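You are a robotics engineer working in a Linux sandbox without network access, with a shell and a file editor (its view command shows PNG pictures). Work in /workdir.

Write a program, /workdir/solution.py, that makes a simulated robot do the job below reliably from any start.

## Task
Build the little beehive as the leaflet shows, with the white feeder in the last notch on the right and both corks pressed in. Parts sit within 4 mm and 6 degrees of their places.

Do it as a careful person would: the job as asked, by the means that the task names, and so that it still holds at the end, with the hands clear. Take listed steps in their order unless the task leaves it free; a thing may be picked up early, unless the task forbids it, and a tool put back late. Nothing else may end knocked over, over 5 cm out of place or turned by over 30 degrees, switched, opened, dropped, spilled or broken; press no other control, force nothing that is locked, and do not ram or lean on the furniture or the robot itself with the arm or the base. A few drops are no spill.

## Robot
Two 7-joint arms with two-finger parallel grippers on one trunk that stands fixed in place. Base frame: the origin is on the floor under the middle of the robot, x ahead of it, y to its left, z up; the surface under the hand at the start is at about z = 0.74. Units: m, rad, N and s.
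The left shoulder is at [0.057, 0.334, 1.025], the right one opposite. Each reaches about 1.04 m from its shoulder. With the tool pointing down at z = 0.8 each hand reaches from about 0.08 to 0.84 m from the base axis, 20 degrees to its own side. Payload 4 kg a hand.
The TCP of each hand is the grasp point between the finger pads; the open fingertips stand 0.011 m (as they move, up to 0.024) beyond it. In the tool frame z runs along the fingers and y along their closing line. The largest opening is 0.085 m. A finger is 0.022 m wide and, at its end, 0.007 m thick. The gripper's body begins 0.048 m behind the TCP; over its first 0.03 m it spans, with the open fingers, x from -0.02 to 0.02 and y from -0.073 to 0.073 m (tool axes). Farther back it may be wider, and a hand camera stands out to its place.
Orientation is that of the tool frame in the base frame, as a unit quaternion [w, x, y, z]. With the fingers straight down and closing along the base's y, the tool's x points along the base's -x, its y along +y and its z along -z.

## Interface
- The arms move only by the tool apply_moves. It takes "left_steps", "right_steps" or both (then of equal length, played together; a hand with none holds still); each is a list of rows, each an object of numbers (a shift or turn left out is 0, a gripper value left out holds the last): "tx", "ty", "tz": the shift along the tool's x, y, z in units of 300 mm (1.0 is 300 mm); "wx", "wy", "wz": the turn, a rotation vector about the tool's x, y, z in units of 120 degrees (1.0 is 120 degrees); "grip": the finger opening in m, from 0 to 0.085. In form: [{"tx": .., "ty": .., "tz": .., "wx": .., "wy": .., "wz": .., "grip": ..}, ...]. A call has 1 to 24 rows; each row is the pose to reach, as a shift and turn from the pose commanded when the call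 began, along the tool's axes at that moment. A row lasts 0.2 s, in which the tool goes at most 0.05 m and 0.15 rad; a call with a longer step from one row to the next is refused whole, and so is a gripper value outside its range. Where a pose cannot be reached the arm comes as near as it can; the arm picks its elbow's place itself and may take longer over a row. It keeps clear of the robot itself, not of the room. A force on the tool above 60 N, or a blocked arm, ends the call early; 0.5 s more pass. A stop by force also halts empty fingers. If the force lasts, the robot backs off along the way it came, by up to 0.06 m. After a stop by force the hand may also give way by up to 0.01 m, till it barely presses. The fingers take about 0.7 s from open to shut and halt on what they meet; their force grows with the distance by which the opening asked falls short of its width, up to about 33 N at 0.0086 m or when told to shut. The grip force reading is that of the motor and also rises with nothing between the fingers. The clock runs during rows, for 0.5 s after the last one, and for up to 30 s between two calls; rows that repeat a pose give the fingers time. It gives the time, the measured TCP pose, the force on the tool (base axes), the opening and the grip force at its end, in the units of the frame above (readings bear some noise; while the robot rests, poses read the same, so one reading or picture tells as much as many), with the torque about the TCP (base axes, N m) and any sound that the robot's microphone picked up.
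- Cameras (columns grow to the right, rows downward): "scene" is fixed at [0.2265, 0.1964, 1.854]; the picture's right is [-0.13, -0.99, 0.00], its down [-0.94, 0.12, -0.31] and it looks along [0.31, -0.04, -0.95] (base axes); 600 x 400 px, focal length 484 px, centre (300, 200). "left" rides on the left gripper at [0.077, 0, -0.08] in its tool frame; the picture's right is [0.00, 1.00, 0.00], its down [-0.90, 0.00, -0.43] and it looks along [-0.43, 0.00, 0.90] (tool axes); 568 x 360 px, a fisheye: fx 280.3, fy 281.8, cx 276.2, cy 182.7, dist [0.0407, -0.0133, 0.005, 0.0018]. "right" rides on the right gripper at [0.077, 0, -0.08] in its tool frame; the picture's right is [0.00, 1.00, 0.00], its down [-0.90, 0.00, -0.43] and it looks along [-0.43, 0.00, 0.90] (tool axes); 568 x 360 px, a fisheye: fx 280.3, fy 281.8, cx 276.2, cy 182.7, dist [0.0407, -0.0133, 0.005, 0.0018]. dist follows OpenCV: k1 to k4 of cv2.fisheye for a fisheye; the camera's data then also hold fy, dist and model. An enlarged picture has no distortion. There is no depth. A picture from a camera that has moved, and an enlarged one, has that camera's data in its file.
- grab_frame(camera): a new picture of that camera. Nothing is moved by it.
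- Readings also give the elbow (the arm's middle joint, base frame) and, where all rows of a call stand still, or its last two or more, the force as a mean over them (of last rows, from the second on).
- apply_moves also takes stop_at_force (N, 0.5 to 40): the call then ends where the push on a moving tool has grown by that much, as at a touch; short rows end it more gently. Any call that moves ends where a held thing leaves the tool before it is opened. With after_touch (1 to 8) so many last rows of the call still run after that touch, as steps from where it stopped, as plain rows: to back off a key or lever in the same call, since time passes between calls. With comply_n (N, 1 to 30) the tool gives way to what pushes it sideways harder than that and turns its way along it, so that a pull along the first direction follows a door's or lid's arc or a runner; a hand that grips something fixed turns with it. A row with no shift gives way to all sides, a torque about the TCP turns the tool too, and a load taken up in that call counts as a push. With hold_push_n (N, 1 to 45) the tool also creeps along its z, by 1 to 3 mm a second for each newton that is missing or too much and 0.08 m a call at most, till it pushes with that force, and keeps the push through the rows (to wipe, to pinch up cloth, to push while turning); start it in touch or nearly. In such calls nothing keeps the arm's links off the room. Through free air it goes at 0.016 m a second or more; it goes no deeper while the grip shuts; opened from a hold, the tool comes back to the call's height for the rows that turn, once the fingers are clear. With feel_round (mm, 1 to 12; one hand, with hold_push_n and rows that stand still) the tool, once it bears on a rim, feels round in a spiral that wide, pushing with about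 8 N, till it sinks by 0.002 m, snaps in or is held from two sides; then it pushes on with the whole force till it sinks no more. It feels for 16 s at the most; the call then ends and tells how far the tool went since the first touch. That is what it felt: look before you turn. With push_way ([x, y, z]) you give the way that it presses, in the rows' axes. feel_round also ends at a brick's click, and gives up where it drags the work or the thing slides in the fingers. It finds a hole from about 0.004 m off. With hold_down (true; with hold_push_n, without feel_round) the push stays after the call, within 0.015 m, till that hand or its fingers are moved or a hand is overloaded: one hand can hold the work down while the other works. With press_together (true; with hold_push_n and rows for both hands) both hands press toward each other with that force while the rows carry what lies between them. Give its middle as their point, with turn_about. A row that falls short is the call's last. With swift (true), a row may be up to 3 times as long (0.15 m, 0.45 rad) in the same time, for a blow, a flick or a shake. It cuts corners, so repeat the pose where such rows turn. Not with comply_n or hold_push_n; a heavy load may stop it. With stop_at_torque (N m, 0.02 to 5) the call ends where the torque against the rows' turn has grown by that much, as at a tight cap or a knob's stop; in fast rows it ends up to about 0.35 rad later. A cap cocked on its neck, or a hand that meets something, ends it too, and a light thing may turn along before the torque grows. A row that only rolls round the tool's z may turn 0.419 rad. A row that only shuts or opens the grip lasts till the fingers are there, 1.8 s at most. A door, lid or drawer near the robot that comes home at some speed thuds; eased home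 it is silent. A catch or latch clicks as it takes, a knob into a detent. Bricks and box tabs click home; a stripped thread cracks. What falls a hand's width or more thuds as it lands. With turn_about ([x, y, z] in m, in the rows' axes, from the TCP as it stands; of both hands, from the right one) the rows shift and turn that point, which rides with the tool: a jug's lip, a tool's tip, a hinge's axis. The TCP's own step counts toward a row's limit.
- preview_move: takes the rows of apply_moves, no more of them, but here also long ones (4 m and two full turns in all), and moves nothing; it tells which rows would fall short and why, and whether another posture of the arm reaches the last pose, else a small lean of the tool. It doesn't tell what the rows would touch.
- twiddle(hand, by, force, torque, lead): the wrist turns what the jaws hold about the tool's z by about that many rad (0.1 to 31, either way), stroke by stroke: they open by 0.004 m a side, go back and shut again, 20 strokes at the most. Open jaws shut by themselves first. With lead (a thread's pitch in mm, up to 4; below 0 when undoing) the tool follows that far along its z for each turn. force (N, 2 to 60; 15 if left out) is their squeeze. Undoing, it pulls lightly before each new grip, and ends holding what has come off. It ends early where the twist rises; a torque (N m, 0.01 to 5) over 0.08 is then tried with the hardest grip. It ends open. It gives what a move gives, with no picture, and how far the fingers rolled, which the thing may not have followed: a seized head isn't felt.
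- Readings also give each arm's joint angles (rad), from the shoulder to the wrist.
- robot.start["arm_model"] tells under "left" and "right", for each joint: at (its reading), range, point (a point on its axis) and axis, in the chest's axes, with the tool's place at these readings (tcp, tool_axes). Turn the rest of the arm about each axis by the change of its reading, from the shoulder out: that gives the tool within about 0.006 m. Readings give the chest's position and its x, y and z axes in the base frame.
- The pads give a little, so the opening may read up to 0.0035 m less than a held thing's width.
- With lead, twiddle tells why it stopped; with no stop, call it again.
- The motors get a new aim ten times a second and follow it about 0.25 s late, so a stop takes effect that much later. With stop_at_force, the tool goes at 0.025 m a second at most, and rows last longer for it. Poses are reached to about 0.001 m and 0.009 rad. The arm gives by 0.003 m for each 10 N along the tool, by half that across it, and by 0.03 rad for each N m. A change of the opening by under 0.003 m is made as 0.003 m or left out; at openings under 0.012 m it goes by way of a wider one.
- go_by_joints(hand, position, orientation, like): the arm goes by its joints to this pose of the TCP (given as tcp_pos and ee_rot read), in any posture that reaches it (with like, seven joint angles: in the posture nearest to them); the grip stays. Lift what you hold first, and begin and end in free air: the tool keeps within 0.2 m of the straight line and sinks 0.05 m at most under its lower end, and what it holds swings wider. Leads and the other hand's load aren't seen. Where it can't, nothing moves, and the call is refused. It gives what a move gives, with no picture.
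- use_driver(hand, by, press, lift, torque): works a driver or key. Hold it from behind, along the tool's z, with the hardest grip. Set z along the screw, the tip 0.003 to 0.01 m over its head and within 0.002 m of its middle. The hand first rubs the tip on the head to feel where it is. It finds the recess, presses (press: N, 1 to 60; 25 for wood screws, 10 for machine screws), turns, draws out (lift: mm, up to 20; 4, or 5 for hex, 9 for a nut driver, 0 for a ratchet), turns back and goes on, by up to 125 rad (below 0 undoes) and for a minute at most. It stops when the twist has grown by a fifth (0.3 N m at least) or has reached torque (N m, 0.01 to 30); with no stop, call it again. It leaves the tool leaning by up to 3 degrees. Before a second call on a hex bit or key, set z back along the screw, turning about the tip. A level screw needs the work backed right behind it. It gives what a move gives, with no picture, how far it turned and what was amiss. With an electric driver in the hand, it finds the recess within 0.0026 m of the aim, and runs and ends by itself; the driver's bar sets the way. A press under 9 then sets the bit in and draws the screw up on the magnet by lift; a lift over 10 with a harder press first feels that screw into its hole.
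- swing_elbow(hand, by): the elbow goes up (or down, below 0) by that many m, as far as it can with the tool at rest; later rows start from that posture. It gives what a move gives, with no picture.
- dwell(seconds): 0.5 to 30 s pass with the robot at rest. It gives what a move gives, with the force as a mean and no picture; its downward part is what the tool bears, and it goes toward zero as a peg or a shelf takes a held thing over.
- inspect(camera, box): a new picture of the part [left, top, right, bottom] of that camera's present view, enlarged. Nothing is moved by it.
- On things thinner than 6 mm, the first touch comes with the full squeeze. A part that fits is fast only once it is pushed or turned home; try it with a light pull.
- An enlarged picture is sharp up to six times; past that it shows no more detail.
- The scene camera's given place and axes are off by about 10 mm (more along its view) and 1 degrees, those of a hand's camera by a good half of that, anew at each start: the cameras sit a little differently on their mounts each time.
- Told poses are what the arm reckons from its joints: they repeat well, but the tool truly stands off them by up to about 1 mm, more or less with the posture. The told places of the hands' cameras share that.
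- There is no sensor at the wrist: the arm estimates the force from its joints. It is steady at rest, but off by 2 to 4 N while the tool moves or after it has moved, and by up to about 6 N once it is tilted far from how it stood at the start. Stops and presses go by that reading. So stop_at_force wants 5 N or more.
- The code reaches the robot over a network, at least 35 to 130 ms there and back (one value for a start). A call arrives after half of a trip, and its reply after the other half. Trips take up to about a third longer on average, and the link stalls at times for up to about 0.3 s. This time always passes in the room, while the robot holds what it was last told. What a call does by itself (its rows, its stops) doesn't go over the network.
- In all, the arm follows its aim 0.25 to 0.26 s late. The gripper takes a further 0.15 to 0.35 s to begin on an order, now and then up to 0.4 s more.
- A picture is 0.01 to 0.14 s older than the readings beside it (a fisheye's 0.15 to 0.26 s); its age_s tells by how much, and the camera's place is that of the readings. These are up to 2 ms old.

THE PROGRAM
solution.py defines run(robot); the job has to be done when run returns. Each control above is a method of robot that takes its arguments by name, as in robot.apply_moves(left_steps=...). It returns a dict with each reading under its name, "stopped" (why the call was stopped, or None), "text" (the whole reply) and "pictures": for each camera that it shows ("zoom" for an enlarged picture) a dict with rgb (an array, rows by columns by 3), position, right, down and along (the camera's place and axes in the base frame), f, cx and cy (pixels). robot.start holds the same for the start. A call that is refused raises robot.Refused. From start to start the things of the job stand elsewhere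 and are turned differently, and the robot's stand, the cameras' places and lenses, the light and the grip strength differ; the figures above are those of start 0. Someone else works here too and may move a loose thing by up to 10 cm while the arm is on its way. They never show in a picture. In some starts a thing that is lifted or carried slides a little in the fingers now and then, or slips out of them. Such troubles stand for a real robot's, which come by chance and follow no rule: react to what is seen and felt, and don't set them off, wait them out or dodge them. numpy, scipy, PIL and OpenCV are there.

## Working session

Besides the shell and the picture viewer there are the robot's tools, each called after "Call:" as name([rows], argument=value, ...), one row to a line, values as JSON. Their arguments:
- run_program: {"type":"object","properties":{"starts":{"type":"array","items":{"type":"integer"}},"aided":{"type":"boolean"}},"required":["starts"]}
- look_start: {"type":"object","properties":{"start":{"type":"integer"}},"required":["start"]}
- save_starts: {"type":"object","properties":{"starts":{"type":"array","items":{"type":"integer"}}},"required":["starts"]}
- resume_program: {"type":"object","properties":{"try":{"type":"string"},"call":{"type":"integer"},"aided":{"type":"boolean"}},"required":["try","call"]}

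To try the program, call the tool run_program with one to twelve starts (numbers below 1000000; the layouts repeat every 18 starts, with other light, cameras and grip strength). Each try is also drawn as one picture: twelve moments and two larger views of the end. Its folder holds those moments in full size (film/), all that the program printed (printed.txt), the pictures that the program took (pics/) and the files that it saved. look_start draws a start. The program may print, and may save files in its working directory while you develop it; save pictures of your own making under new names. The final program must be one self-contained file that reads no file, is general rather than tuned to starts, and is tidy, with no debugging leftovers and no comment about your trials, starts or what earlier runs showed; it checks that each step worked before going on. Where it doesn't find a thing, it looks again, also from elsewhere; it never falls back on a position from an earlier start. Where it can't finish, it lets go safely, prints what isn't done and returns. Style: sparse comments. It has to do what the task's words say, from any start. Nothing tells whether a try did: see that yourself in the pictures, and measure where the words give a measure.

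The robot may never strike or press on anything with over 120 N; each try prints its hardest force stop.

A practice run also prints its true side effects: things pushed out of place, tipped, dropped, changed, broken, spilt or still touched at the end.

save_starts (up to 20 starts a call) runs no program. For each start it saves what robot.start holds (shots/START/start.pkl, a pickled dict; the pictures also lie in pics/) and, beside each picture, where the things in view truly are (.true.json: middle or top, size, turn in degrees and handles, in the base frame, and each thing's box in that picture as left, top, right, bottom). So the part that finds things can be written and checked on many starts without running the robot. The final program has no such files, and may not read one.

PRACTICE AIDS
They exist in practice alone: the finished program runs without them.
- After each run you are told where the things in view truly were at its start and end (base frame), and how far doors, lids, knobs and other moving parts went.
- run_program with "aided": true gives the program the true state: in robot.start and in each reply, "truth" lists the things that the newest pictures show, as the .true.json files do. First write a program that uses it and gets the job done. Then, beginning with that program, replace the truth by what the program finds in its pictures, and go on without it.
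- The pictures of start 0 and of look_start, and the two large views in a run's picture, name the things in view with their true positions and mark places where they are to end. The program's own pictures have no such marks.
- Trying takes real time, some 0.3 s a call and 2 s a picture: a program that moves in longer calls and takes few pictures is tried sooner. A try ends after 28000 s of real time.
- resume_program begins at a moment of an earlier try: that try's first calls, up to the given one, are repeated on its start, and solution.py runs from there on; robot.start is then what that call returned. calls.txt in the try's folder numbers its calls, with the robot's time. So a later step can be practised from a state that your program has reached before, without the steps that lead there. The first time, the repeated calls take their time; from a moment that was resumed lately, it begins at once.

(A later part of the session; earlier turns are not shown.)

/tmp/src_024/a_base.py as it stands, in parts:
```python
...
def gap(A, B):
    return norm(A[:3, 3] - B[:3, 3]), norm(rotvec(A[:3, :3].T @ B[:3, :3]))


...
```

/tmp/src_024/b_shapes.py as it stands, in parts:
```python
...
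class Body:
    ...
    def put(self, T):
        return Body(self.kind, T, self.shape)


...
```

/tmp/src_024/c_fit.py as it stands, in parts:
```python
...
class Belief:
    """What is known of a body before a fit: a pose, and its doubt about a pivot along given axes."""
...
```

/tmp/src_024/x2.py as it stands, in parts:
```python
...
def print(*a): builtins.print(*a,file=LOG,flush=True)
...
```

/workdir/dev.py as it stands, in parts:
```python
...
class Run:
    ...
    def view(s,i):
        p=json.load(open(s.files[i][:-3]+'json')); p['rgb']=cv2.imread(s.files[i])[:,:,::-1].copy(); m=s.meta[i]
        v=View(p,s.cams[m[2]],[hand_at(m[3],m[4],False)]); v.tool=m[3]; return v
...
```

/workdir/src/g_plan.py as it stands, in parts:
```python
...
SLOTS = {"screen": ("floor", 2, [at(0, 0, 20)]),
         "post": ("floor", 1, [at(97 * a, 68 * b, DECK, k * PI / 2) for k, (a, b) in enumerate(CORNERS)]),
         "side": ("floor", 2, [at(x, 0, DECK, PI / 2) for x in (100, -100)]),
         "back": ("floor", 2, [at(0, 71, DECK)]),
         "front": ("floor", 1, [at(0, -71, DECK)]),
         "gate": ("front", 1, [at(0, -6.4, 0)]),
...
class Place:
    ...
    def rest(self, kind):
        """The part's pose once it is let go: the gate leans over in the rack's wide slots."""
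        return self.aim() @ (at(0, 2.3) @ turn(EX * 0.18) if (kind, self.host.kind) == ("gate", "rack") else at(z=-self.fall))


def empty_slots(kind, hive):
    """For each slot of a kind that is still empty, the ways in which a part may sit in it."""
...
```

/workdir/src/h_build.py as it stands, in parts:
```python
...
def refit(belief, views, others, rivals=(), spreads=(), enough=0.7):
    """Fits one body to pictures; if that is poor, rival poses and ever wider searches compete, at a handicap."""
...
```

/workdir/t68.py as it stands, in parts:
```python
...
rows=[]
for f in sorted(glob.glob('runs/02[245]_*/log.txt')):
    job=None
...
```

```bash
cd /workdir && cat > t70.py <<'E'
# seat hypothesis quality in all seat checks
from dev import *
import collections
by=collections.defaultdict(list)
for d in sorted(glob.glob('runs/02[45]_*')):
    name=d.split('/')[1]; r=Run(name); S={k[0]:k for k in r.K if k[1]=='scene'}
    for l in open(d+'/log.txt'):
        if ' pic ' in l: pic=int(l.split()[-1])
        elif l.startswith('SITS'):
            B=[Body(k,T) for k,T in S[pic][2]]; p=B[0]; host=[x for x in B[1:] if x.kind==SLOTS[p.kind][0]]
            aim=min((pl.rest(p.kind) for s in empty_slots(p.kind,host) for pl in s),key=lambda T:gap(T,p.T)[0]+.02*gap(T,p.T)[1])
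            t=p.put(aim); v=r.view(pic); refit(Belief(t,(0.002,0.002,0.002,0.01,0.01,0.02)),[v],B[1:])
            by[p.kind].append((round(t.quality,2),float(l.split()[3]),round(gap(t.T,aim)[0]*1000,1),name[9:],pic))
for k,v in by.items(): print(k,len(v),np.median([x[0] for x in v]),sorted(v)[:4],'far',sorted(v,key=lambda x:-x[2])[:2])
E
timeout 400 python3 -u t70.py; for f in runs/02[245]_*/log.txt; do grep -B1 -h 'left the tool' $f | head -0; awk '/^JOB/{k=$2} / grip 0.000/{gsub(/[][]/," "); z0=$8} /STOP.*(left|slipp|no longer)/&&!/force on/{gsub(/[][]/," "); print FILENAME,k,z0,$0}' $f; done | cut -c1-150 | head -40
```

```text
screen 22 0.92 [(0.87, 0.87, 1.0, '220', 32), (0.91, 0.91, 1.0, '236', 28), (0.92, 0.92, 0.1, '219', 38), (0.92, 0.92, 0.1, '227', 28)] far [(0.87, 0.87, 1.0, '220', 32), (0.91, 0.91, 1.0, '236', 28)]
post 89 0.82 [(0.6, 0.67, 0.8, '241', 44), (0.66, 0.71, 1.2, '224', 71), (0.67, 0.67, 0.6, '219', 65), (0.68, 0.68, 0.9, '250', 47)] far [(0.85, 0.85, 1.8, '216', 64), (0.74, 0.74, 1.8, '219', 55)]
side 44 0.86 [(0.79, 0.79, 0.7, '249', 100), (0.8, 0.8, 1.2, '242', 99), (0.81, 0.81, 0.5, '247', 71), (0.81, 0.81, 1.4, '216', 76)] far [(0.85, 0.85, 1.7, '216', 92), (0.88, 0.88, 1.5, '245', 87)]
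back 22 0.88 [(0.82, 0.82, 0.8, '250', 100), (0.82, 0.82, 1.0, '239', 122), (0.84, 0.84, 0.6, '247', 98), (0.85, 0.85, 0.9, '222', 117)] far [(0.82, 0.82, 1.0, '239', 122), (0.85, 0.85, 0.9, '222', 117)]
front 22 0.88 [(0.83, 0.83, 0.8, '239', 137), (0.86, 0.86, 0.4, '250', 112), (0.86, 0.86, 0.8, '227', 113), (0.86, 0.86, 0.9, '230', 118)] far [(0.91, 0.91, 1.5, '240', 128), (0.89, 0.89, 1.5, '248', 116)]
gate 22 0.755 [(0.66, 0.66, 1.7, '220', 140), (0.69, 0.69, 0.5, '250', 152), (0.69, 0.69, 2.9, '236', 160), (0.7, 0.7, 2.2, '244', 143)] far [(0.7, 0.7, 3.1, '225', 139), (0.71, 0.71, 2.9, '224', 151)]
frame 106 0.88 [(0.8, 0.8, 2.0, '247', 166), (0.81, 0.81, 0.8, '222', 159), (0.81, 0.81, 1.0, '239', 166), (0.82, 0.82, 0.6, '241', 180)] far [(0.8, 0.8, 2.0, '247', 166), (0.83, 0.83, 1.7, '249', 160)]
feeder 20 0.84 [(0.81, 0.81, 1.0, '249', 194), (0.81, 0.81, 1.1, '241', 219), (0.81, 0.81, 1.3, '244', 219), (0.81, 0.81, 1.6, '227', 200)] far [(0.84, 0.84, 2.0, '247', 185), (0.81, 0.81, 1.7, '239', 219)]
roof 19 0.9 [(0.88, 0.88, 1.2, '236', 232), (0.88, 0.88, 1.9, '239', 229), (0.89, 0.89, 1.1, '219', 221), (0.89, 0.89, 1.2, '227', 222)] far [(0.9, 0.9, 2.3, '217', 223), (0.89, 0.89, 2.2, '249', 205)]
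cork 39 0.78 [(0.47, 0.54, 0.8, '249', 219), (0.59, 0.59, 0.8, '227', 230), (0.71, 0.71, 1.1, '242', 239), (0.72, 0.72, 0.7, '220', 230)] far [(0.8, 0.8, 1.9, '217', 231), (0.76, 0.76, 1.9, '227', 240)]
runs/022_start0/log.txt post 860.8    #176 364s/669 l jgo   738.5   79.6 1030.8  F  -1.8 -2.2 -0.6  o 0.0 q   0.4   0.96  0.04  0.41  0.05  1.54 -0.36
runs/022_start14/log.txt frame 864.2    #449 791s/1299 l move stop_at_f=12   360.7 -122.6  885.7  F  -1.2  1.4 -0.4  o 0.0 STOP stopped in row 5 (left
runs/022_start14/log.txt frame 863.8    #538 957s/1471 l jgo   398.1  -90.3 1031.1  F  -1.1  1.4 -0.8  o 0.0 q   0.88  0.58 -0.02  1.11  0.01  1.46 -1
runs/022_start16/log.txt screen 772.    #64 172s/312 l move stop_at_f=12  409.  116.4 791.1  F  -0.9  1.5 -1.3  o 0.0 STOP stopped in row 5 (left hand
runs/022_start17/log.txt gate 766.1    #383 662s/1062 r move stop_at_f=7.0  544.3 209.4 785.2  F   0.3 -2.1 -0.6  o 0.02 STOP stopped in row 3 (right 
runs/022_start2/log.txt gate 772.9    #399 709s/1167 l move stop_at_f=12  672.5 271.3 795.   F   1.6 -1.3 -1.3  o 0.0323 STOP stopped in row 5 (left h
runs/024_start228/log.txt post 861.5    #224 437s/775 r move   376.9  299.3 1028.   F  -0.3  1.5 -0.8  o 0.0 STOP stopped in row 4 (right hand): the h
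runs/025_start236/log.txt post 862.    #196 381s/630 l jgo   658.7  455.6 1056.4  F   0.3 -0.7 -0.4  o 0.0 q  -0.21  0.8  -0.    0.62 -0.    1.73  0.4
runs/025_start241/log.txt screen 772.5    #62 156s/308 r move  377.1  97.7 959.3  F  1.  0.1 0.5  o 0.0 STOP stopped in row 4 (right hand): the held t
runs/025_start241/log.txt frame 866.1    #571 971s/1442 l move stop_at_f=12   397.9 -230.2  979.8  F  0.7 0.4 0.6  o 0.0 STOP stopped in row 24 (left 
runs/025_start241/log.txt feeder 864.6    #661 1131s/1619 r move stop_at_f=12   398.7 -310.9  888.   F  -0.4  0.5  1.4  o 0.0 STOP stopped in row 5 (r
runs/025_start244/log.txt frame 864.8    #544 963s/1350 r move stop_at_f=12   464.9 -257.7  897.2  F   0.1  0.7 -0.9  o 0.0 STOP stopped in row 7 (rig
runs/025_start244/log.txt frame 863.4    #629 1105s/1519 r move stop_at_f=12   463.8 -297.9  895.9  F  -1.2  0.9 -0.6  o 0.0 STOP stopped in row 7 (ri
runs/025_start245/log.txt frame 864.2    #568 992s/1426 r move stop_at_f=12   376.7 -270.5  886.2  F   0.2  0.  -1.3  o 0.0 STOP stopped in row 5 (rig
runs/025_start248/log.txt frame 863.4    #463 790s/1235 l jgo   403.6  -76.2 1035.3  F  0.7 2.1 0.1  o 0.0 q   0.88  0.55  0.01  1.14  0.    1.46 -1.2
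runs/025_start248/log.txt frame 863.9    #524 912s/1358 l move stop_at_f=12   359.7 -202.8  900.4  F  -2.8 -0.5 -1.   o 0.0 STOP stopped in row 8 (lef
runs/025_start251/log.txt frame 866.2    #584 1030s/1420 r jgo   451.1 -323.4 1022.   F   1.2 -1.1 -2.1  o 0.0 q   0.06  0.05  0.04  1.92  0.01  0.9  
runs/025_start251/log.txt frame 866.5    #635 1113s/1521 r jgo   499.8 -336.5 1035.1  F   0.9 -2.4 -3.3  o 0.0 q  -0.03  0.16 -0.    1.76 -0.01  0.97 
```

```bash
cd /workdir; wc -l src/*.py; cat build.sh; ls
```

```text
   102 src/a_base.py
    82 src/b2_kit.py
   170 src/b_shapes.py
   470 src/c_fit.py
   292 src/d_find.py
    85 src/dev0.py
   240 src/e_arm.py
   157 src/f_bench.py
    62 src/f_survey.py
   265 src/g_plan.py
   509 src/h_build.py
    19 src/m0.py
    27 src/x1.py
    27 src/x2.py
    41 src/x3.py
    16 src/x4.py
    24 src/z_dev.py
    23 src/z_drop.py
  2611 total
#!/bin/bash
# build.sh dev|final [modules]
mode=$1; shift
mods=${@:-a_base b_shapes b2_kit c_fit d_find e_arm f_bench g_plan h_build}
if [ $mode = dev ]; then (for m in $mods z_dev; do cat src/$m.py; done) > solution.py
else (for m in $mods; do cat src/$m.py; done) | grep -v '# DEV' > solution.py; fi
python3 -m py_compile solution.py && wc -l solution.py
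__pycache__
build.sh
dev.py
e1.py
e2.py
e3.py
e4.py
e5.py
e6.py
e7.py
e8.py
ed.py
ih.py
lg.sh
meas.py
mock.py
mont.py
mounts.pkl
mounts0.pkl
ov.py
pics
runs
sheet.py
shots
solution.py
src
start0
t1.py
t10.py
t11.py
t12.py
t13.py
t14.py
t15.py
t16.py
t17.py
t18.py
t19.py
t2.py
t20.py
t21.py
t22.py
t23.py
t24.py
t25.py
t26.py
t27.py
t28.py
t29.py
t3.py
t30.py
t31.py
t32.py
t33.py
t34.py
t35.py
t36.py
t37.py
t38.py
t39.py
t4.py
t40.py
t41.py
t42.py
t43.py
t44.py
t45.py
t46.py
t47.py
t48.py
t49.py
t5.py
t50.py
t51.py
t52.py
t53.py
t54.py
t55.py
t56.py
t57.py
t58.py
t59.py
t6.py
t60.py
t61.py
t62.py
t63.py
t64.py
t65.py
t66.py
t67.py
t68.py
t69.py
t7.py
t70.py
t8.py
t8b.py
t9.py
th0.pkl
tt.py
v
zm.py
zz.py
```

```bash
cd /workdir; cat src/h_build.py
```

```text
# ---------------------------------------------------------------- carrying a part

IN_HAND, ON_TABLE = (0.0005, 0.001, 0.0015, 0.005, 0.004, 0.005), (0.002, 0.002, 0.0008, 0.002, 0.002, 0.01)
SLIDES = [k * np.array([0.003, 0, 0.004, 0, 0.06, 0]) for k in (1, 2.5, 4)]
ROLLS = [(0.0007, 0.0012, 0.001, 0, 0.02, 0), (0.002, 0.001, 0.002, 0, 0.15, 0), (0.003, 0.001, 0.004, 0, 0.3, 0)]
NUDGES = np.array([(0, 0), (0, 0), (1.2, 0), (-1.2, 0), (0, 1), (0, -1), (2.2, 0.5), (-2.2, -0.5)])


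def sideways(part, T):
    """How far the part's underside lies beside where it would at that pose."""
    shape = part.shape
    corners = shape.middle + shape.half * np.array([(a, b, -1) for a, b in CORNERS])
    return np.linalg.norm((apply(T, corners) - apply(part.T, corners))[:, :2], axis=1).max()


def plumb_in(tool):
    """The way, in the tool's axes, in which its weight would slide a part between the pads."""
    return unit(tool[2, :3] * [-1, 0, -1])


def lowest_tip(R):
    """From the TCP to where the closed fingertips first touch a level face."""
    return R[:3, :3] @ [-np.clip(0.06 * R[2, 0], -0.009, 0.009), 0, fingertip(0)]


def refit(belief, views, others, rivals=(), spreads=(), enough=0.7):
    """Fits one body to pictures; if that is poor, rival poses and ever wider searches compete, at a handicap."""
    body, start, trials = belief.body, belief.body.T, []

    def attempt(T, handicap, spread=None):
        body.T = T
        if spread is not None:
            polish(body, views, others, spread, belief.axes, belief.pivot, 6, max(600, int(2e5 * spread[0])))
        doubt = belief.doubt if spread is None else np.maximum(belief.doubt, 0.2 * np.array(spread))
        fit([Belief(body, doubt, belief.axes, belief.pivot) if handicap else belief], views, others, (2, 1.5, 1, 0.7, 0.7))
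        trials.append((evidence(body, views, others), handicap, body.T))
        marks, _, body.T = max(trials, key=lambda t: (t[0] - 0.3).sum() / (max(len(t[0]), len(trials[0][0])) + 8) - t[1])
        body.quality = marks.sum() / (len(marks) + 8)
    attempt(start, 0)
    for rival in rivals if body.quality < 0.85 else ():
        attempt(rival, 0.1)
    for spread in spreads:
        if body.quality < enough:
            attempt(start, 0 if spread[0] < MM else 0.14 if rivals else 0.05, spread)


class Carry:
    """One job: a part is taken, brought over its place, let in and released."""

    def __init__(self, bench, job):
        self.bench, self.job = bench, job
        self.arm, self.part, self.grasp = job.arm, job.part, job.grasp
        self.origin, self.taken, self.held, self.plumb = None, None, None, None
        self.side_views, self.bumped = [], False
        self.trusted, bench.recounted = bench.recounted, False
        self.expected = 0.6 if job.part.kind == "cork" else 0.87

    def spot(self, wide):
        """Looks at the part where it stands."""
        view, others = self.bench.look(self.arm), self.bench.without(self.part)
        seen = self.part.put(self.part.T)
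        refit(Belief(seen, wide * np.array([0.002, 0.002, 0.001, 0.015, 0.015, 0.04])), [view], others)
        for free in (False, True):
            if seen.quality < SURE + 0.06 or wide == 1 and not free:
                trial = settle(self.part.put(self.part.T), [view], others, wide, free)
                if trial.quality > seen.quality + (0.05 if gap(trial.T, seen.T)[1] < 1 or self.part.kind == "cork" else -0.03):
                    seen = trial
        if self.side_views and seen.quality > CLOSE:
            both = seen.put(seen.T)
            fit([Belief(both, (0.003, 0.003, 0.002, 0.03, 0.03, 0.04))], [view, *self.side_views], others)
            note("stereo", round(quality(both, [view], others), 2), round(quality(both, self.side_views, others), 2), *shown(both.T, seen.T))  # DEV
            if quality(both, [view], others) > seen.quality - 0.15 and quality(both, self.side_views, others) > SEEN:
                seen.T = both.T
        note("spot", self.part.kind, round(seen.quality, 2), *shown(seen.T, self.part.T))  # DEV
        keep("scene", [(b.kind, b.T) for b in [seen, *others]])  # DEV
        # A part that was moved along its length still matches in part.
        if seen.quality < (CLOSE if self.trusted else max(CLOSE, self.expected - 0.15)):
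            raise Lost(f"the {self.part.kind} is not where it was")
        self.part.T, self.expected = seen.T, seen.quality
        return view

    def look_aside(self, hover):
        """Takes a picture with the wrist rolled, since one alone tells little of a thin or tilted part's distance."""
        obstacles = [TABLE_TOP, self.bench.clutter, *self.bench.things, *self.bench.robot_parts(self.arm)]
        points, options = apply(self.part.T, thin(self.part.shape.face, 60)), []
        for roll in (1.5, -1.5, 1.1, -1.1, 0.7, -0.7):
            T = backed(hover, 0.01) @ turn(EZ * roll)
            q = self.arm.solve(T)
            free = min(room(hand_at(between(T, hover, share), OPEN), obstacles) for share in (0, 0.25, 0.5, 0.75))
            if q is not None and abs(q - self.arm.solve(hover))[6] < 2 and free > 0.022:
                hidden = [b.shape.hides(apply(inv(b.T) @ T, LENS), apply(inv(b.T), points)) for b in self.bench.without(self.part)]
                options.append((np.any(hidden, axis=0).mean() - 0.3 * abs(roll), T))
        if options:
            with contextlib.suppress(Blocked):
                self.bench.go(self.arm, min(options, key=lambda option: option[0])[1])
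                self.side_views = [self.bench.look(self.arm)]

    def approach(self):
        """Hovers over the part; tells whether a close look bears out the plan."""
        before = self.part.T
        hover = backed(before @ self.grasp.T, HOVER)
        if self.part.kind == "gate" or before[2, 2] < 0.97:
            self.look_aside(hover)
        self.bench.go(self.arm, hover)
        view = self.spot(1.0)
        if not self.trusted and self.bench.forget_absent([view]):
            self.bench.recount(self.part.middle)
            return False
        return self.still_fits(before)

    def still_fits(self, before):
        found = holds(self.bench, self.part.kind, self.part.T, lift_of(self.part), self.bench.without(self.part),
                      [(self.arm, self.grasp)])
        for hold in found.values():
            self.job = self.job._replace(take=hold.opening)
        return bool(found) and gap(before, self.part.T)[1] < 0.4

    def take(self):
        arm, part = self.arm, self.part
        arm.grip(self.job.take)
        for far in (0.04, 0.034, 0.012, 0):
            aim = backed(part.T @ self.grasp.T, far)
            if not arm.feel(aim, pace=0.005 if far else 0.002) and gap(arm.pose, aim)[0] > 3 * MM:
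                raise Trouble(f"the fingers met something beside the {part.kind}")
            if far == 0.04:
                before = part.T
                self.spot(0.4)
                if apart(before, part.T, 0.002, 0.03) and not self.still_fits(before):
                    raise Trouble(f"the {part.kind} lies otherwise than it seemed")
        arm.grip(0)
        if abs(arm.opening - self.grasp.width) > (11 * MM if self.grasp.rough else min(3.5 * MM, 0.7 * self.grasp.width)):
            raise Trouble(f"the fingers did not close on the {part.kind}")
        error = inv(arm.pose) @ part.T @ self.grasp.T
        self.taken = self.held = pose(error[:3, 3] * [1, 0, 1], rot(rotvec(error) * EY)) @ inv(self.grasp.T)
        part.T, part.quality, self.plumb = arm.pose @ self.held, 0.7 * (part.kind != "gate"), plumb_in(arm.pose)
        self.origin = Place(TABLE_TOP, inv(TABLE_TOP.T) @ part.T, lift_of(part) / MM - 20)
        top = shifted(arm.pose, lift_of(part) * EZ)
        if not (arm.feel(top, force=12) or arm.feel(top, force=12)):
            raise Trouble(f"the {part.kind} does not come free")

    def check_grip(self):
        if self.arm.opening < 0.5 * self.grasp.width:
            raise Slipped(f"the {self.part.kind} slipped out")
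        self.part.T = self.arm.pose @ self.held

    def rivals(self):
        """Other poses that the held part may have: as it was taken, swayed with the fingers, or slid between the pads."""
        part, tool = self.part, self.arm.pose
        pads = apply(tool, [(x * MM, 0, fingertip(self.grasp.width) - z * MM) for x in range(-10, 11, 4) for z in range(0, 20, 4)])
        ways = [self.plumb, plumb_in(tool)][:1 + (norm(self.plumb - plumb_in(tool)) > 0.15)]
        slid = [shifted(part.T, far * MM * tool[:3, :3] @ way) for way in ways for far in (3, 6, 9, 12, 15, 18, 22)]
        return [tool @ inv(self.grasp.T), *(shifted(part.T, far * MM * tool[:3, 1]) for far in (2, -2)),
                *(T for T in slid if part.shape.distance(apply(inv(T), pads)).min() < 2.5 * MM)]

    def sight(self, place, wide=False):
        """Measures the held part, which may have slid, and its place in one picture."""
        self.check_grip()
        bench, part, tool = self.bench, self.part, self.arm.pose
        views = [bench.look(self.arm)]
        pads = apply(tool, (fingertip(self.grasp.width) - 0.008) * EZ)
        before = part.T, place.aim()  # DEV
        axes = tool[:3, :3] @ np.c_[np.cross(EY, self.plumb), EY, self.plumb]
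        doubt = np.array(IN_HAND) * ([3, 1, 1, 1, 6, 1] if self.bumped else [1, 1, 1, 1, 3, 1] if self.side_views else 1)
        slides, enough = SLIDES, 0.75 if self.bumped else max(CLOSE, part.quality - 0.15)
        if part.kind == "cork":
            doubt, slides, enough = np.maximum(doubt, (0, 0, 0, 0, 0.02, 0)), ROLLS, max(enough, 0.62)
        refit(Belief(part, doubt, axes, pads, tool @ self.taken), views, bench.without(part), self.rivals(), slides, enough)
        self.held = inv(tool) @ part.T
        if apart(self.held, self.taken, 0.003, 0.04) or self.bumped:
            note("SLID", part.kind, *shown(self.held @ self.grasp.T, self.taken @ self.grasp.T))  # DEV
            self.taken, self.bumped = self.held, False
        group = bench.hive if place.host in bench.hive else [place.host]
        if place.host is not TABLE_TOP and part.kind != "roof":
            whole = joined(group)
            refit(Belief(whole, ON_TABLE, pivot=place.aim()[:3, 3], T=levelled(whole.T)), views, bench.without(*group),
                  spreads=[(0.004, 0.004, 0, 0, 0, 0.02)] * wide)
            note("   host", round(whole.quality, 2), *shown(whole.T @ inv(group[0].T) @ before[1], before[1]))  # DEV
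            if wide and whole.quality < CLOSE - 0.05:
                raise Trouble(f"the {place.host.kind} is not where it was")
            carry(group, whole.T)
            if place.host is not group[0]:
                refit(Belief(place.host, (0.001, 0.001, 0.0002, 0.003, 0.001, 0.005), pivot=place.aim()[:3, 3]), views,
                      bench.without(place.host))
        note("   held", round(part.quality, 2), *shown(part.T, before[0]), "off", *shown(part.T, place.aim()))  # DEV
        keep("scene", [(b.kind, b.T) for b in bench.things])  # DEV
        keep("held", part.kind, self.held, self.taken, self.grasp.width)  # DEV

    def tool_at(self, place, offset):
        return place.aim(offset) @ inv(self.held)

    def line_up(self, place, stops):
        for k, stop in enumerate(stops):
            for attempt in range(4):
                if (k or attempt) and not self.arm.feel(self.tool_at(place, stop), pace=0.004):
                    return False
                self.sight(place, wide=k == 0)
                if sideways(self.part, place.aim(stop)) < (0.6 if k == len(stops) - 1 else 1.5 if k else 3) * MM:
                    break
        return True

    def let_in(self, place, nudge):
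        """Lowers the part from just above its mouth; tells whether it came down to its seat."""
        def lower(level, pace, force=TOUCH):
            free = self.arm.feel(self.tool_at(place, place.stops[-1] * level / top + nudge), pace=pace, force=force)
            self.check_grip()
            return free
        top, slack = place.stops[-1, 2], 0.003 if self.part.kind == "screen" else 0.004
        for k, level in enumerate(np.linspace(top - 0.011, 0.005, int(top / 0.04) + 2) if top > 0.02 else ()):
            before = self.held
            if not lower(level, 0.005 if k else 0.0015):
                return False
            self.sight(place)
            if apart(before, self.held, 0.005, 0.06):
                return False
        for force in (TOUCH, TOUCH + 5):
            lower(-0.0035 if self.part.kind == "gate" else -0.008, 0.0015, force)
            note("   down", self.height(place) / MM)  # DEV
            if self.height(place) < slack:
                self.sight(place)
                return self.height(place) < slack + MM and gap(self.part.T, place.aim())[1] < 0.1
        return False

    def height(self, place):
        return self.part.T[2, 3] - place.aim()[2, 3]

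    def bring(self, place):
        self.check_grip()
        self.bench.go(self.arm, self.tool_at(place, place.stops[0]), self.part)
        if self.grasp.rough:
            self.arm.feel(self.tool_at(place, -0.005 * EZ), pace=0.002)
            return
        # A miss is likeliest along the line of sight.
        x, y, _ = np.abs(apply(inv(place.host.T) @ self.arm.pose, LENS) - place.local[:3, 3])
        for nudge in MM * NUDGES @ ([EX, EY] if x > y else [EY, EX]):
            if self.line_up(place, place.stops + nudge) and self.let_in(place, nudge):
                return
            self.check_grip()
            note("RETRY", self.part.kind, self.height(place))  # DEV
            self.bumped = True
            self.arm.feel(shifted(self.arm.pose, (place.stops[0, 2] - self.height(place)) * EZ), force=15)
        raise Trouble(f"the {self.part.kind} does not go in")

    def release(self, opening):
        self.held = None
        if self.arm.force[2] > TOUCH:
            # An arm that still presses would sink as the fingers open.
            self.arm.move(self.arm.pose)
        self.arm.grip(opening)
        if self.arm.opening > opening + 2.5 * MM:
            self.arm.grip(self.arm.opening + 5 * MM)
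        if room(hand_at(self.arm.pose, OPEN), [TABLE_TOP, *self.bench.things]) < 0.05:
            clear = backed(self.arm.pose, HOVER)
            self.arm.feel(backed(self.arm.pose, 0.03), force=10)
            self.arm.move(clear)
        self.arm.grip(OPEN)

    def check_seat(self):
        """Looks where the released part stayed, and which way round."""
        part, aim = self.part, self.part.T
        view, others = self.bench.look(self.arm), self.bench.without(part)
        trials = [part.put(T) for T in (look_alikes(part.put(aim))[:4] if part.kind in ("post", "front") else [aim])]
        for trial in trials:
            refit(Belief(trial, (0.002, 0.002, 0.002, 0.01, 0.01, 0.02)), [view], others,
                  spreads=[(0.004, 0.004, 0.004, 0.04, 0.04, 0.04)] * 2 * (trial is trials[0]), enough=0.75)
        seen = max(trials, key=lambda t: (evidence(t, [view], others) - 0.4).sum() + 8 * (t is trials[0]))
        note("SITS", part.kind, round(gap(seen.T, aim)[0] / MM, 1), round(seen.quality, 2), self.arm.readings["clock"], *shown(seen.T, aim))  # DEV
        keep("scene", [(b.kind, b.T) for b in [seen, *others]])  # DEV
        if seen.quality < SEEN:
            raise Lost(f"the {part.kind} is not seen in its place")
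        part.T = seen.T

    def run(self):
        place = self.job.place
        self.take()
        self.bring(place)
        self.release(self.job.leave)
        self.part.T = place.rest(self.part.kind)
        if place.host in self.bench.hive:
            self.check_seat()

    def holding(self):
        return self.held is not None and self.arm.opening > 0.5 * self.grasp.width

    def abandon(self):
        """Sets a held part back where it came from, and frees the hand."""
        with contextlib.suppress(Trouble):
            if self.holding():
                self.bring(self.origin)
                self.release(self.job.take)
        with contextlib.suppress(Trouble):
            if self.holding():
                self.arm.feel(shifted(self.arm.pose, (TABLE - self.arm.pose[2, 3]) * EZ))
                self.part.T = self.arm.pose @ self.held
        if self.arm.opening < OPEN - 0.003:
            self.release(self.job.take)


# ---------------------------------------------------------------- the whole job

def perform(bench, job):
    """Tries a job; tells whether it went without trouble."""
    note("JOB", job.part.kind, job.part.middle, "to", job.place.host.kind, job.arm.name, round(job.cost, 1), job.grasp.width,  # DEV
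         np.degrees(np.arccos([-0.999999 * (T @ job.grasp.T)[2, 2] for T in (job.part.T, job.place.aim())])).round())  # DEV
    carrying = Carry(bench, job)
    try:
        if job.part.kind == "roof":
            bench.measure_hive(job.arm, job.place.aim(job.place.stops[0]) @ job.grasp.T)
        if not carrying.approach():
            return False
        if job.place.host in bench.hive:
            tick_off(bench, job.part.kind)
        if job.part not in bench.hive[1:]:
            carrying.run()
        return True
    except Trouble as trouble:
        note("TROUBLE", trouble)  # DEV
        if isinstance(trouble, Lost):
            last = job.arm.pose[:3, 3] if isinstance(trouble, Slipped) else job.part.middle
            carrying.release(job.take)
            bench.find_anew(job.part, last, job.place.rest(job.part.kind))
        else:
            carrying.abandon()
            job.grasp.cost += 1.5 if isinstance(trouble, Blocked) else 0.4
            bench.find_anew(job.part)
            if carrying.origin:
                bench.recount(job.place.aim()[:3, 3])
        return False


def push_clear(bench, part):
    """Pushes a part with the closed fingertips toward where the fingers can get round it."""
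    others, options = [bench.clutter, *bench.without(part)], []
    faces, now = apply(part.T, part.shape.face) - part.middle, min(room(part, others), MM)
    for way, far in itertools.product((R[0] for R in spins(12)), (0.015, 0.03, 0.06, 0.1)):
        free = min(room(part.put(shifted(part.T, d * way)), others) for d in np.arange(0.01, far + 0.015, 0.01))
        if free < now - 0.5 * MM or np.linalg.norm((bench.spots - part.middle - far * way)[:, :2], axis=1).min() > 0.06:
            continue
        after = least_cost(holds(bench, part.kind, shifted(part.T, far * way), lift_of(part), others))
        behind, stroke = np.r_[part.middle[:2], TABLE] + ((faces @ way).min() - 0.017) * way, (far + 0.01) * way
        if clearance(behind[None], np.zeros(1), bench.hive[:1]) < 0.005:
            behind[2] += DECK * MM
        if behind[2] > part.middle[2] + faces[:, 2].max() - 2.5 * MM:
            continue
        for arm, roll in itertools.product(bench.arms, spins(12)):
            for tilt in (0, 0.3, 0.6):
                R = arm.facing(behind, tilt) @ roll
                T = pose(behind - lowest_tip(R), R)
                path = [shifted(T, d + 0.006 * EZ) for d in (0.06 * EZ, 0, stroke / 2, stroke, stroke + 0.06 * EZ)]
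                if all(arm.solve(P) is not None for P in path) and room(hand_at(T, 0), [part]) > 2 * MM:
                    margin = min(room(hand_at(P, 0), others, 0.012) for P in path)
                    if margin > 3 * MM:
                        options.append((min(after, 10) + tilt + 0.01 / margin + 5 * far - 40 * free, arm, T, stroke))
                        break
    if not options:
        raise Trouble(f"no way was found to take the {part.kind}")
    _, arm, T, stroke = min(options, key=lambda option: option[0])
    note("DRAG", stroke)  # DEV
    arm.grip(0)
    bench.go(arm, shifted(T, 0.06 * EZ))
    if arm.feel(shifted(T, 0.006 * EZ)):
        arm.feel(shifted(T, -0.008 * EZ), pace=0.001)
        arm.move(shifted(arm.pose, MM * EZ))
        arm.feel(shifted(arm.commanded, stroke))
        arm.move(shifted(arm.pose, -0.1 * stroke))
    arm.move(shifted(arm.pose, 0.06 * EZ))
    arm.grip(OPEN)


def outlook(bench, kind, T):
    """What will stand on the table when a kind's turn comes, with the floor at that pose, and the kind's slots."""
    hive = [Body("floor", T)]
    for earlier in itertools.takewhile(kind.__ne__, SLOTS):
        hive += [Body(earlier, slot[0].aim()) for slot in empty_slots(earlier, hive)]
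    gone = {kind, *(b.kind for b in hive)}
    return hive + [b for b in bench.things if b.kind not in gone], empty_slots(kind, hive)


def in_reach(bench, T, spare):
    """Whether the arms can fill all slots of a hive that stands at that pose, or a little farther off."""
    for kind in ("gate", "back", "front", "side", *HANGERS, "roof"):
        later, slots = outlook(bench, kind, shifted(T, spare * EX))
        among = None
        for part in bench.loose(kind)[:1] * (kind != "gate"):
            among = holds(bench, kind, part.T, lift_of(part), later) or None
        if not all(any(least_cost(reach(bench, kind, place, later, among)) < 8 for place in slot) for slot in slots):
            return False
    return True


def draw_near(bench):
    """Sets the floor a little nearer if a slot of the hive would be out of reach."""
    for _ in range(3):
        floor = bench.hive[0]
        if in_reach(bench, floor.T, 0.002):
            return
        others = bench.without(floor)
        takes, job = holds(bench, "floor", floor.T, lift_of(floor), others), None
        moves = itertools.product((0.015, 0.03, 0.044, 0.07, 0.1), (0, 0.5, -0.5, 1, -1, 1.5, -1.5), (0, 0.2, -0.2, 0.45, -0.45))
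        for far, heading, angle in sorted(moves, key=lambda move: move[0] + 0.05 * abs(move[2])):
            T = nudged(levelled(floor.T), np.r_[-far * rot(EZ * heading)[0], EZ * angle], floor.T[:3, 3])
            if room(floor.put(T), others) > 0.008 and in_reach(bench, T, 0.012):
                place = Place(TABLE_TOP, inv(TABLE_TOP.T) @ T, 2)
                job = cheapest(pair_up(floor, takes, place, reach(bench, "floor", place, others, takes)))
                if job:
                    break
        if not job:
            return
        if perform(bench, job):
            bench.find_anew(floor)
        if not bench.hive:
            raise Trouble("the floor was not found")


def clear_early(bench, kind):
    """Moves small parts aside if the growing hive would shut them in, or if they rest on the walls."""
    for _ in range(4):
        (later, slots), jobs = outlook(bench, kind, bench.hive[0].T), []
        for part in bench.loose(kind):
            now, then = (holds(bench, kind, part.T, lift_of(part), things) for things in (bench.without(part), later))
            if least_cost(then) > least_cost(now) + 0.5 or room(part, [b for b in bench.things if b.kind in WALLS]) < 2 * MM:
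                jobs.append(detour(bench, part, now, [reach(bench, kind, place, later) for place in slots[0]], later))
        if not any(jobs):
            return
        perform(bench, cheapest(jobs))


def tick_off(bench, kind):
    """Counts the parts that were seen in their slots as built in; gives the slots that are still empty."""
    for part, place in itertools.product(bench.loose(kind), itertools.chain(*empty_slots(kind, bench.hive))):
        aim = place.rest(kind)
        if kind == "cork":
            aim = pose(aim[:3, 3], rot(EZ * yaw_of(part.T)))
        if part not in bench.hive and not apart(part.T, aim, 0.007 if kind == "cork" else 0.0035, 0.09):
            part.T = aim
            bench.hive.append(part)
    return empty_slots(kind, bench.hive)


def assemble(bench):
    """Fills the first empty slot in the leaflet's order, again and again."""
    tries, stuck = Counter(), False
    while True:
        kind, slots = next(((kind, slots) for kind in SLOTS for slots in [tick_off(bench, kind)] if slots), (None, None))
        if not slots:
            return
        tries[kind] += 1
        if tries[kind] > 10 + 4 * COUNTS[kind]:
            raise Trouble(f"too many tries with the {kind}")
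        if not bench.loose(kind):
            bench.recount()
            if not bench.loose(kind):
                raise Trouble(f"a {kind} was not found")
            continue
        job = plan(bench, bench.loose(kind), slots[:1] if kind == "frame" else slots)
        if job:
            perform(bench, job)
        else:
            if stuck:
                push_clear(bench, bench.loose(kind)[0])
            bench.find_anew(bench.loose(kind)[0])
        stuck = not job


def press(bench, cork):
    """Presses a cork with the closed fingertips until it snaps home, or sinks no further."""
    others = bench.without(cork)
    found = holds(bench, "cork", cork.T, 0.04, others)
    if not found:
        raise Trouble("a cork is out of reach")
    arm, grasp = min(found, key=lambda key: found[key].cost + 10 * key[1].T[2, 2])
    for force in (32, 32, 40, 40):
        hover = backed(cork.T @ grasp.T, HOVER)
        bench.go(arm, hover)
        seen = settle(cork.put(cork.T), [bench.look(arm)], others, 0.6)
        if seen.quality < CLOSE:
            bench.recount(cork.middle)
            continue
        top = pose(np.r_[seen.T[:2, 3], cork.T[2, 3] + 0.022] - lowest_tip(hover), hover[:3, :3])
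        arm.grip(0)
        arm.move(shifted(top, 0.016 * EZ))
        firm = not arm.feel(shifted(top, -0.03 * EZ), pace=0.002, force=force)
        snapped, proud = "snap" in arm.heard, arm.pose[2, 3] - top[2, 3]
        note("pressed", firm, snapped, (arm.pose[:3, 3] - top[:3, 3]) / MM)  # DEV
        arm.move(shifted(top, 0.016 * EZ), hover)
        arm.grip(OPEN)
        if snapped or firm and force == 40 and proud < 3 * MM:
            return
    raise Trouble("a cork is not pressed home")


def run(robot):
    bench, problem = Bench(robot), None
    try:
        bench.survey()
        note("FOUND", *(f"{b.kind} {b.quality:.2f}" for b in bench.things if b.quality < 0.66), bench.missing())  # DEV
        keep("scene", [(b.kind, b.T) for b in bench.things])  # DEV
        draw_near(bench)
        for kind in ("gate", "cork"):
            clear_early(bench, kind)
        assemble(bench)
        for cork in bench.hive[:-3:-1]:
            press(bench, cork)
    except Trouble as trouble:
        problem = trouble
    for arm in bench.arms:
        with contextlib.suppress(Trouble):
            bench.park(arm)
    left = [f"{n} x {kind}" for kind in SLOTS for n in [COUNTS[kind] - sum(b.kind == kind for b in bench.hive)] if n]
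    print(f"Stopped: {problem}. Not done: {', '.join([*left, 'pressing the corks'])}." if problem else "The hive is built.")
```

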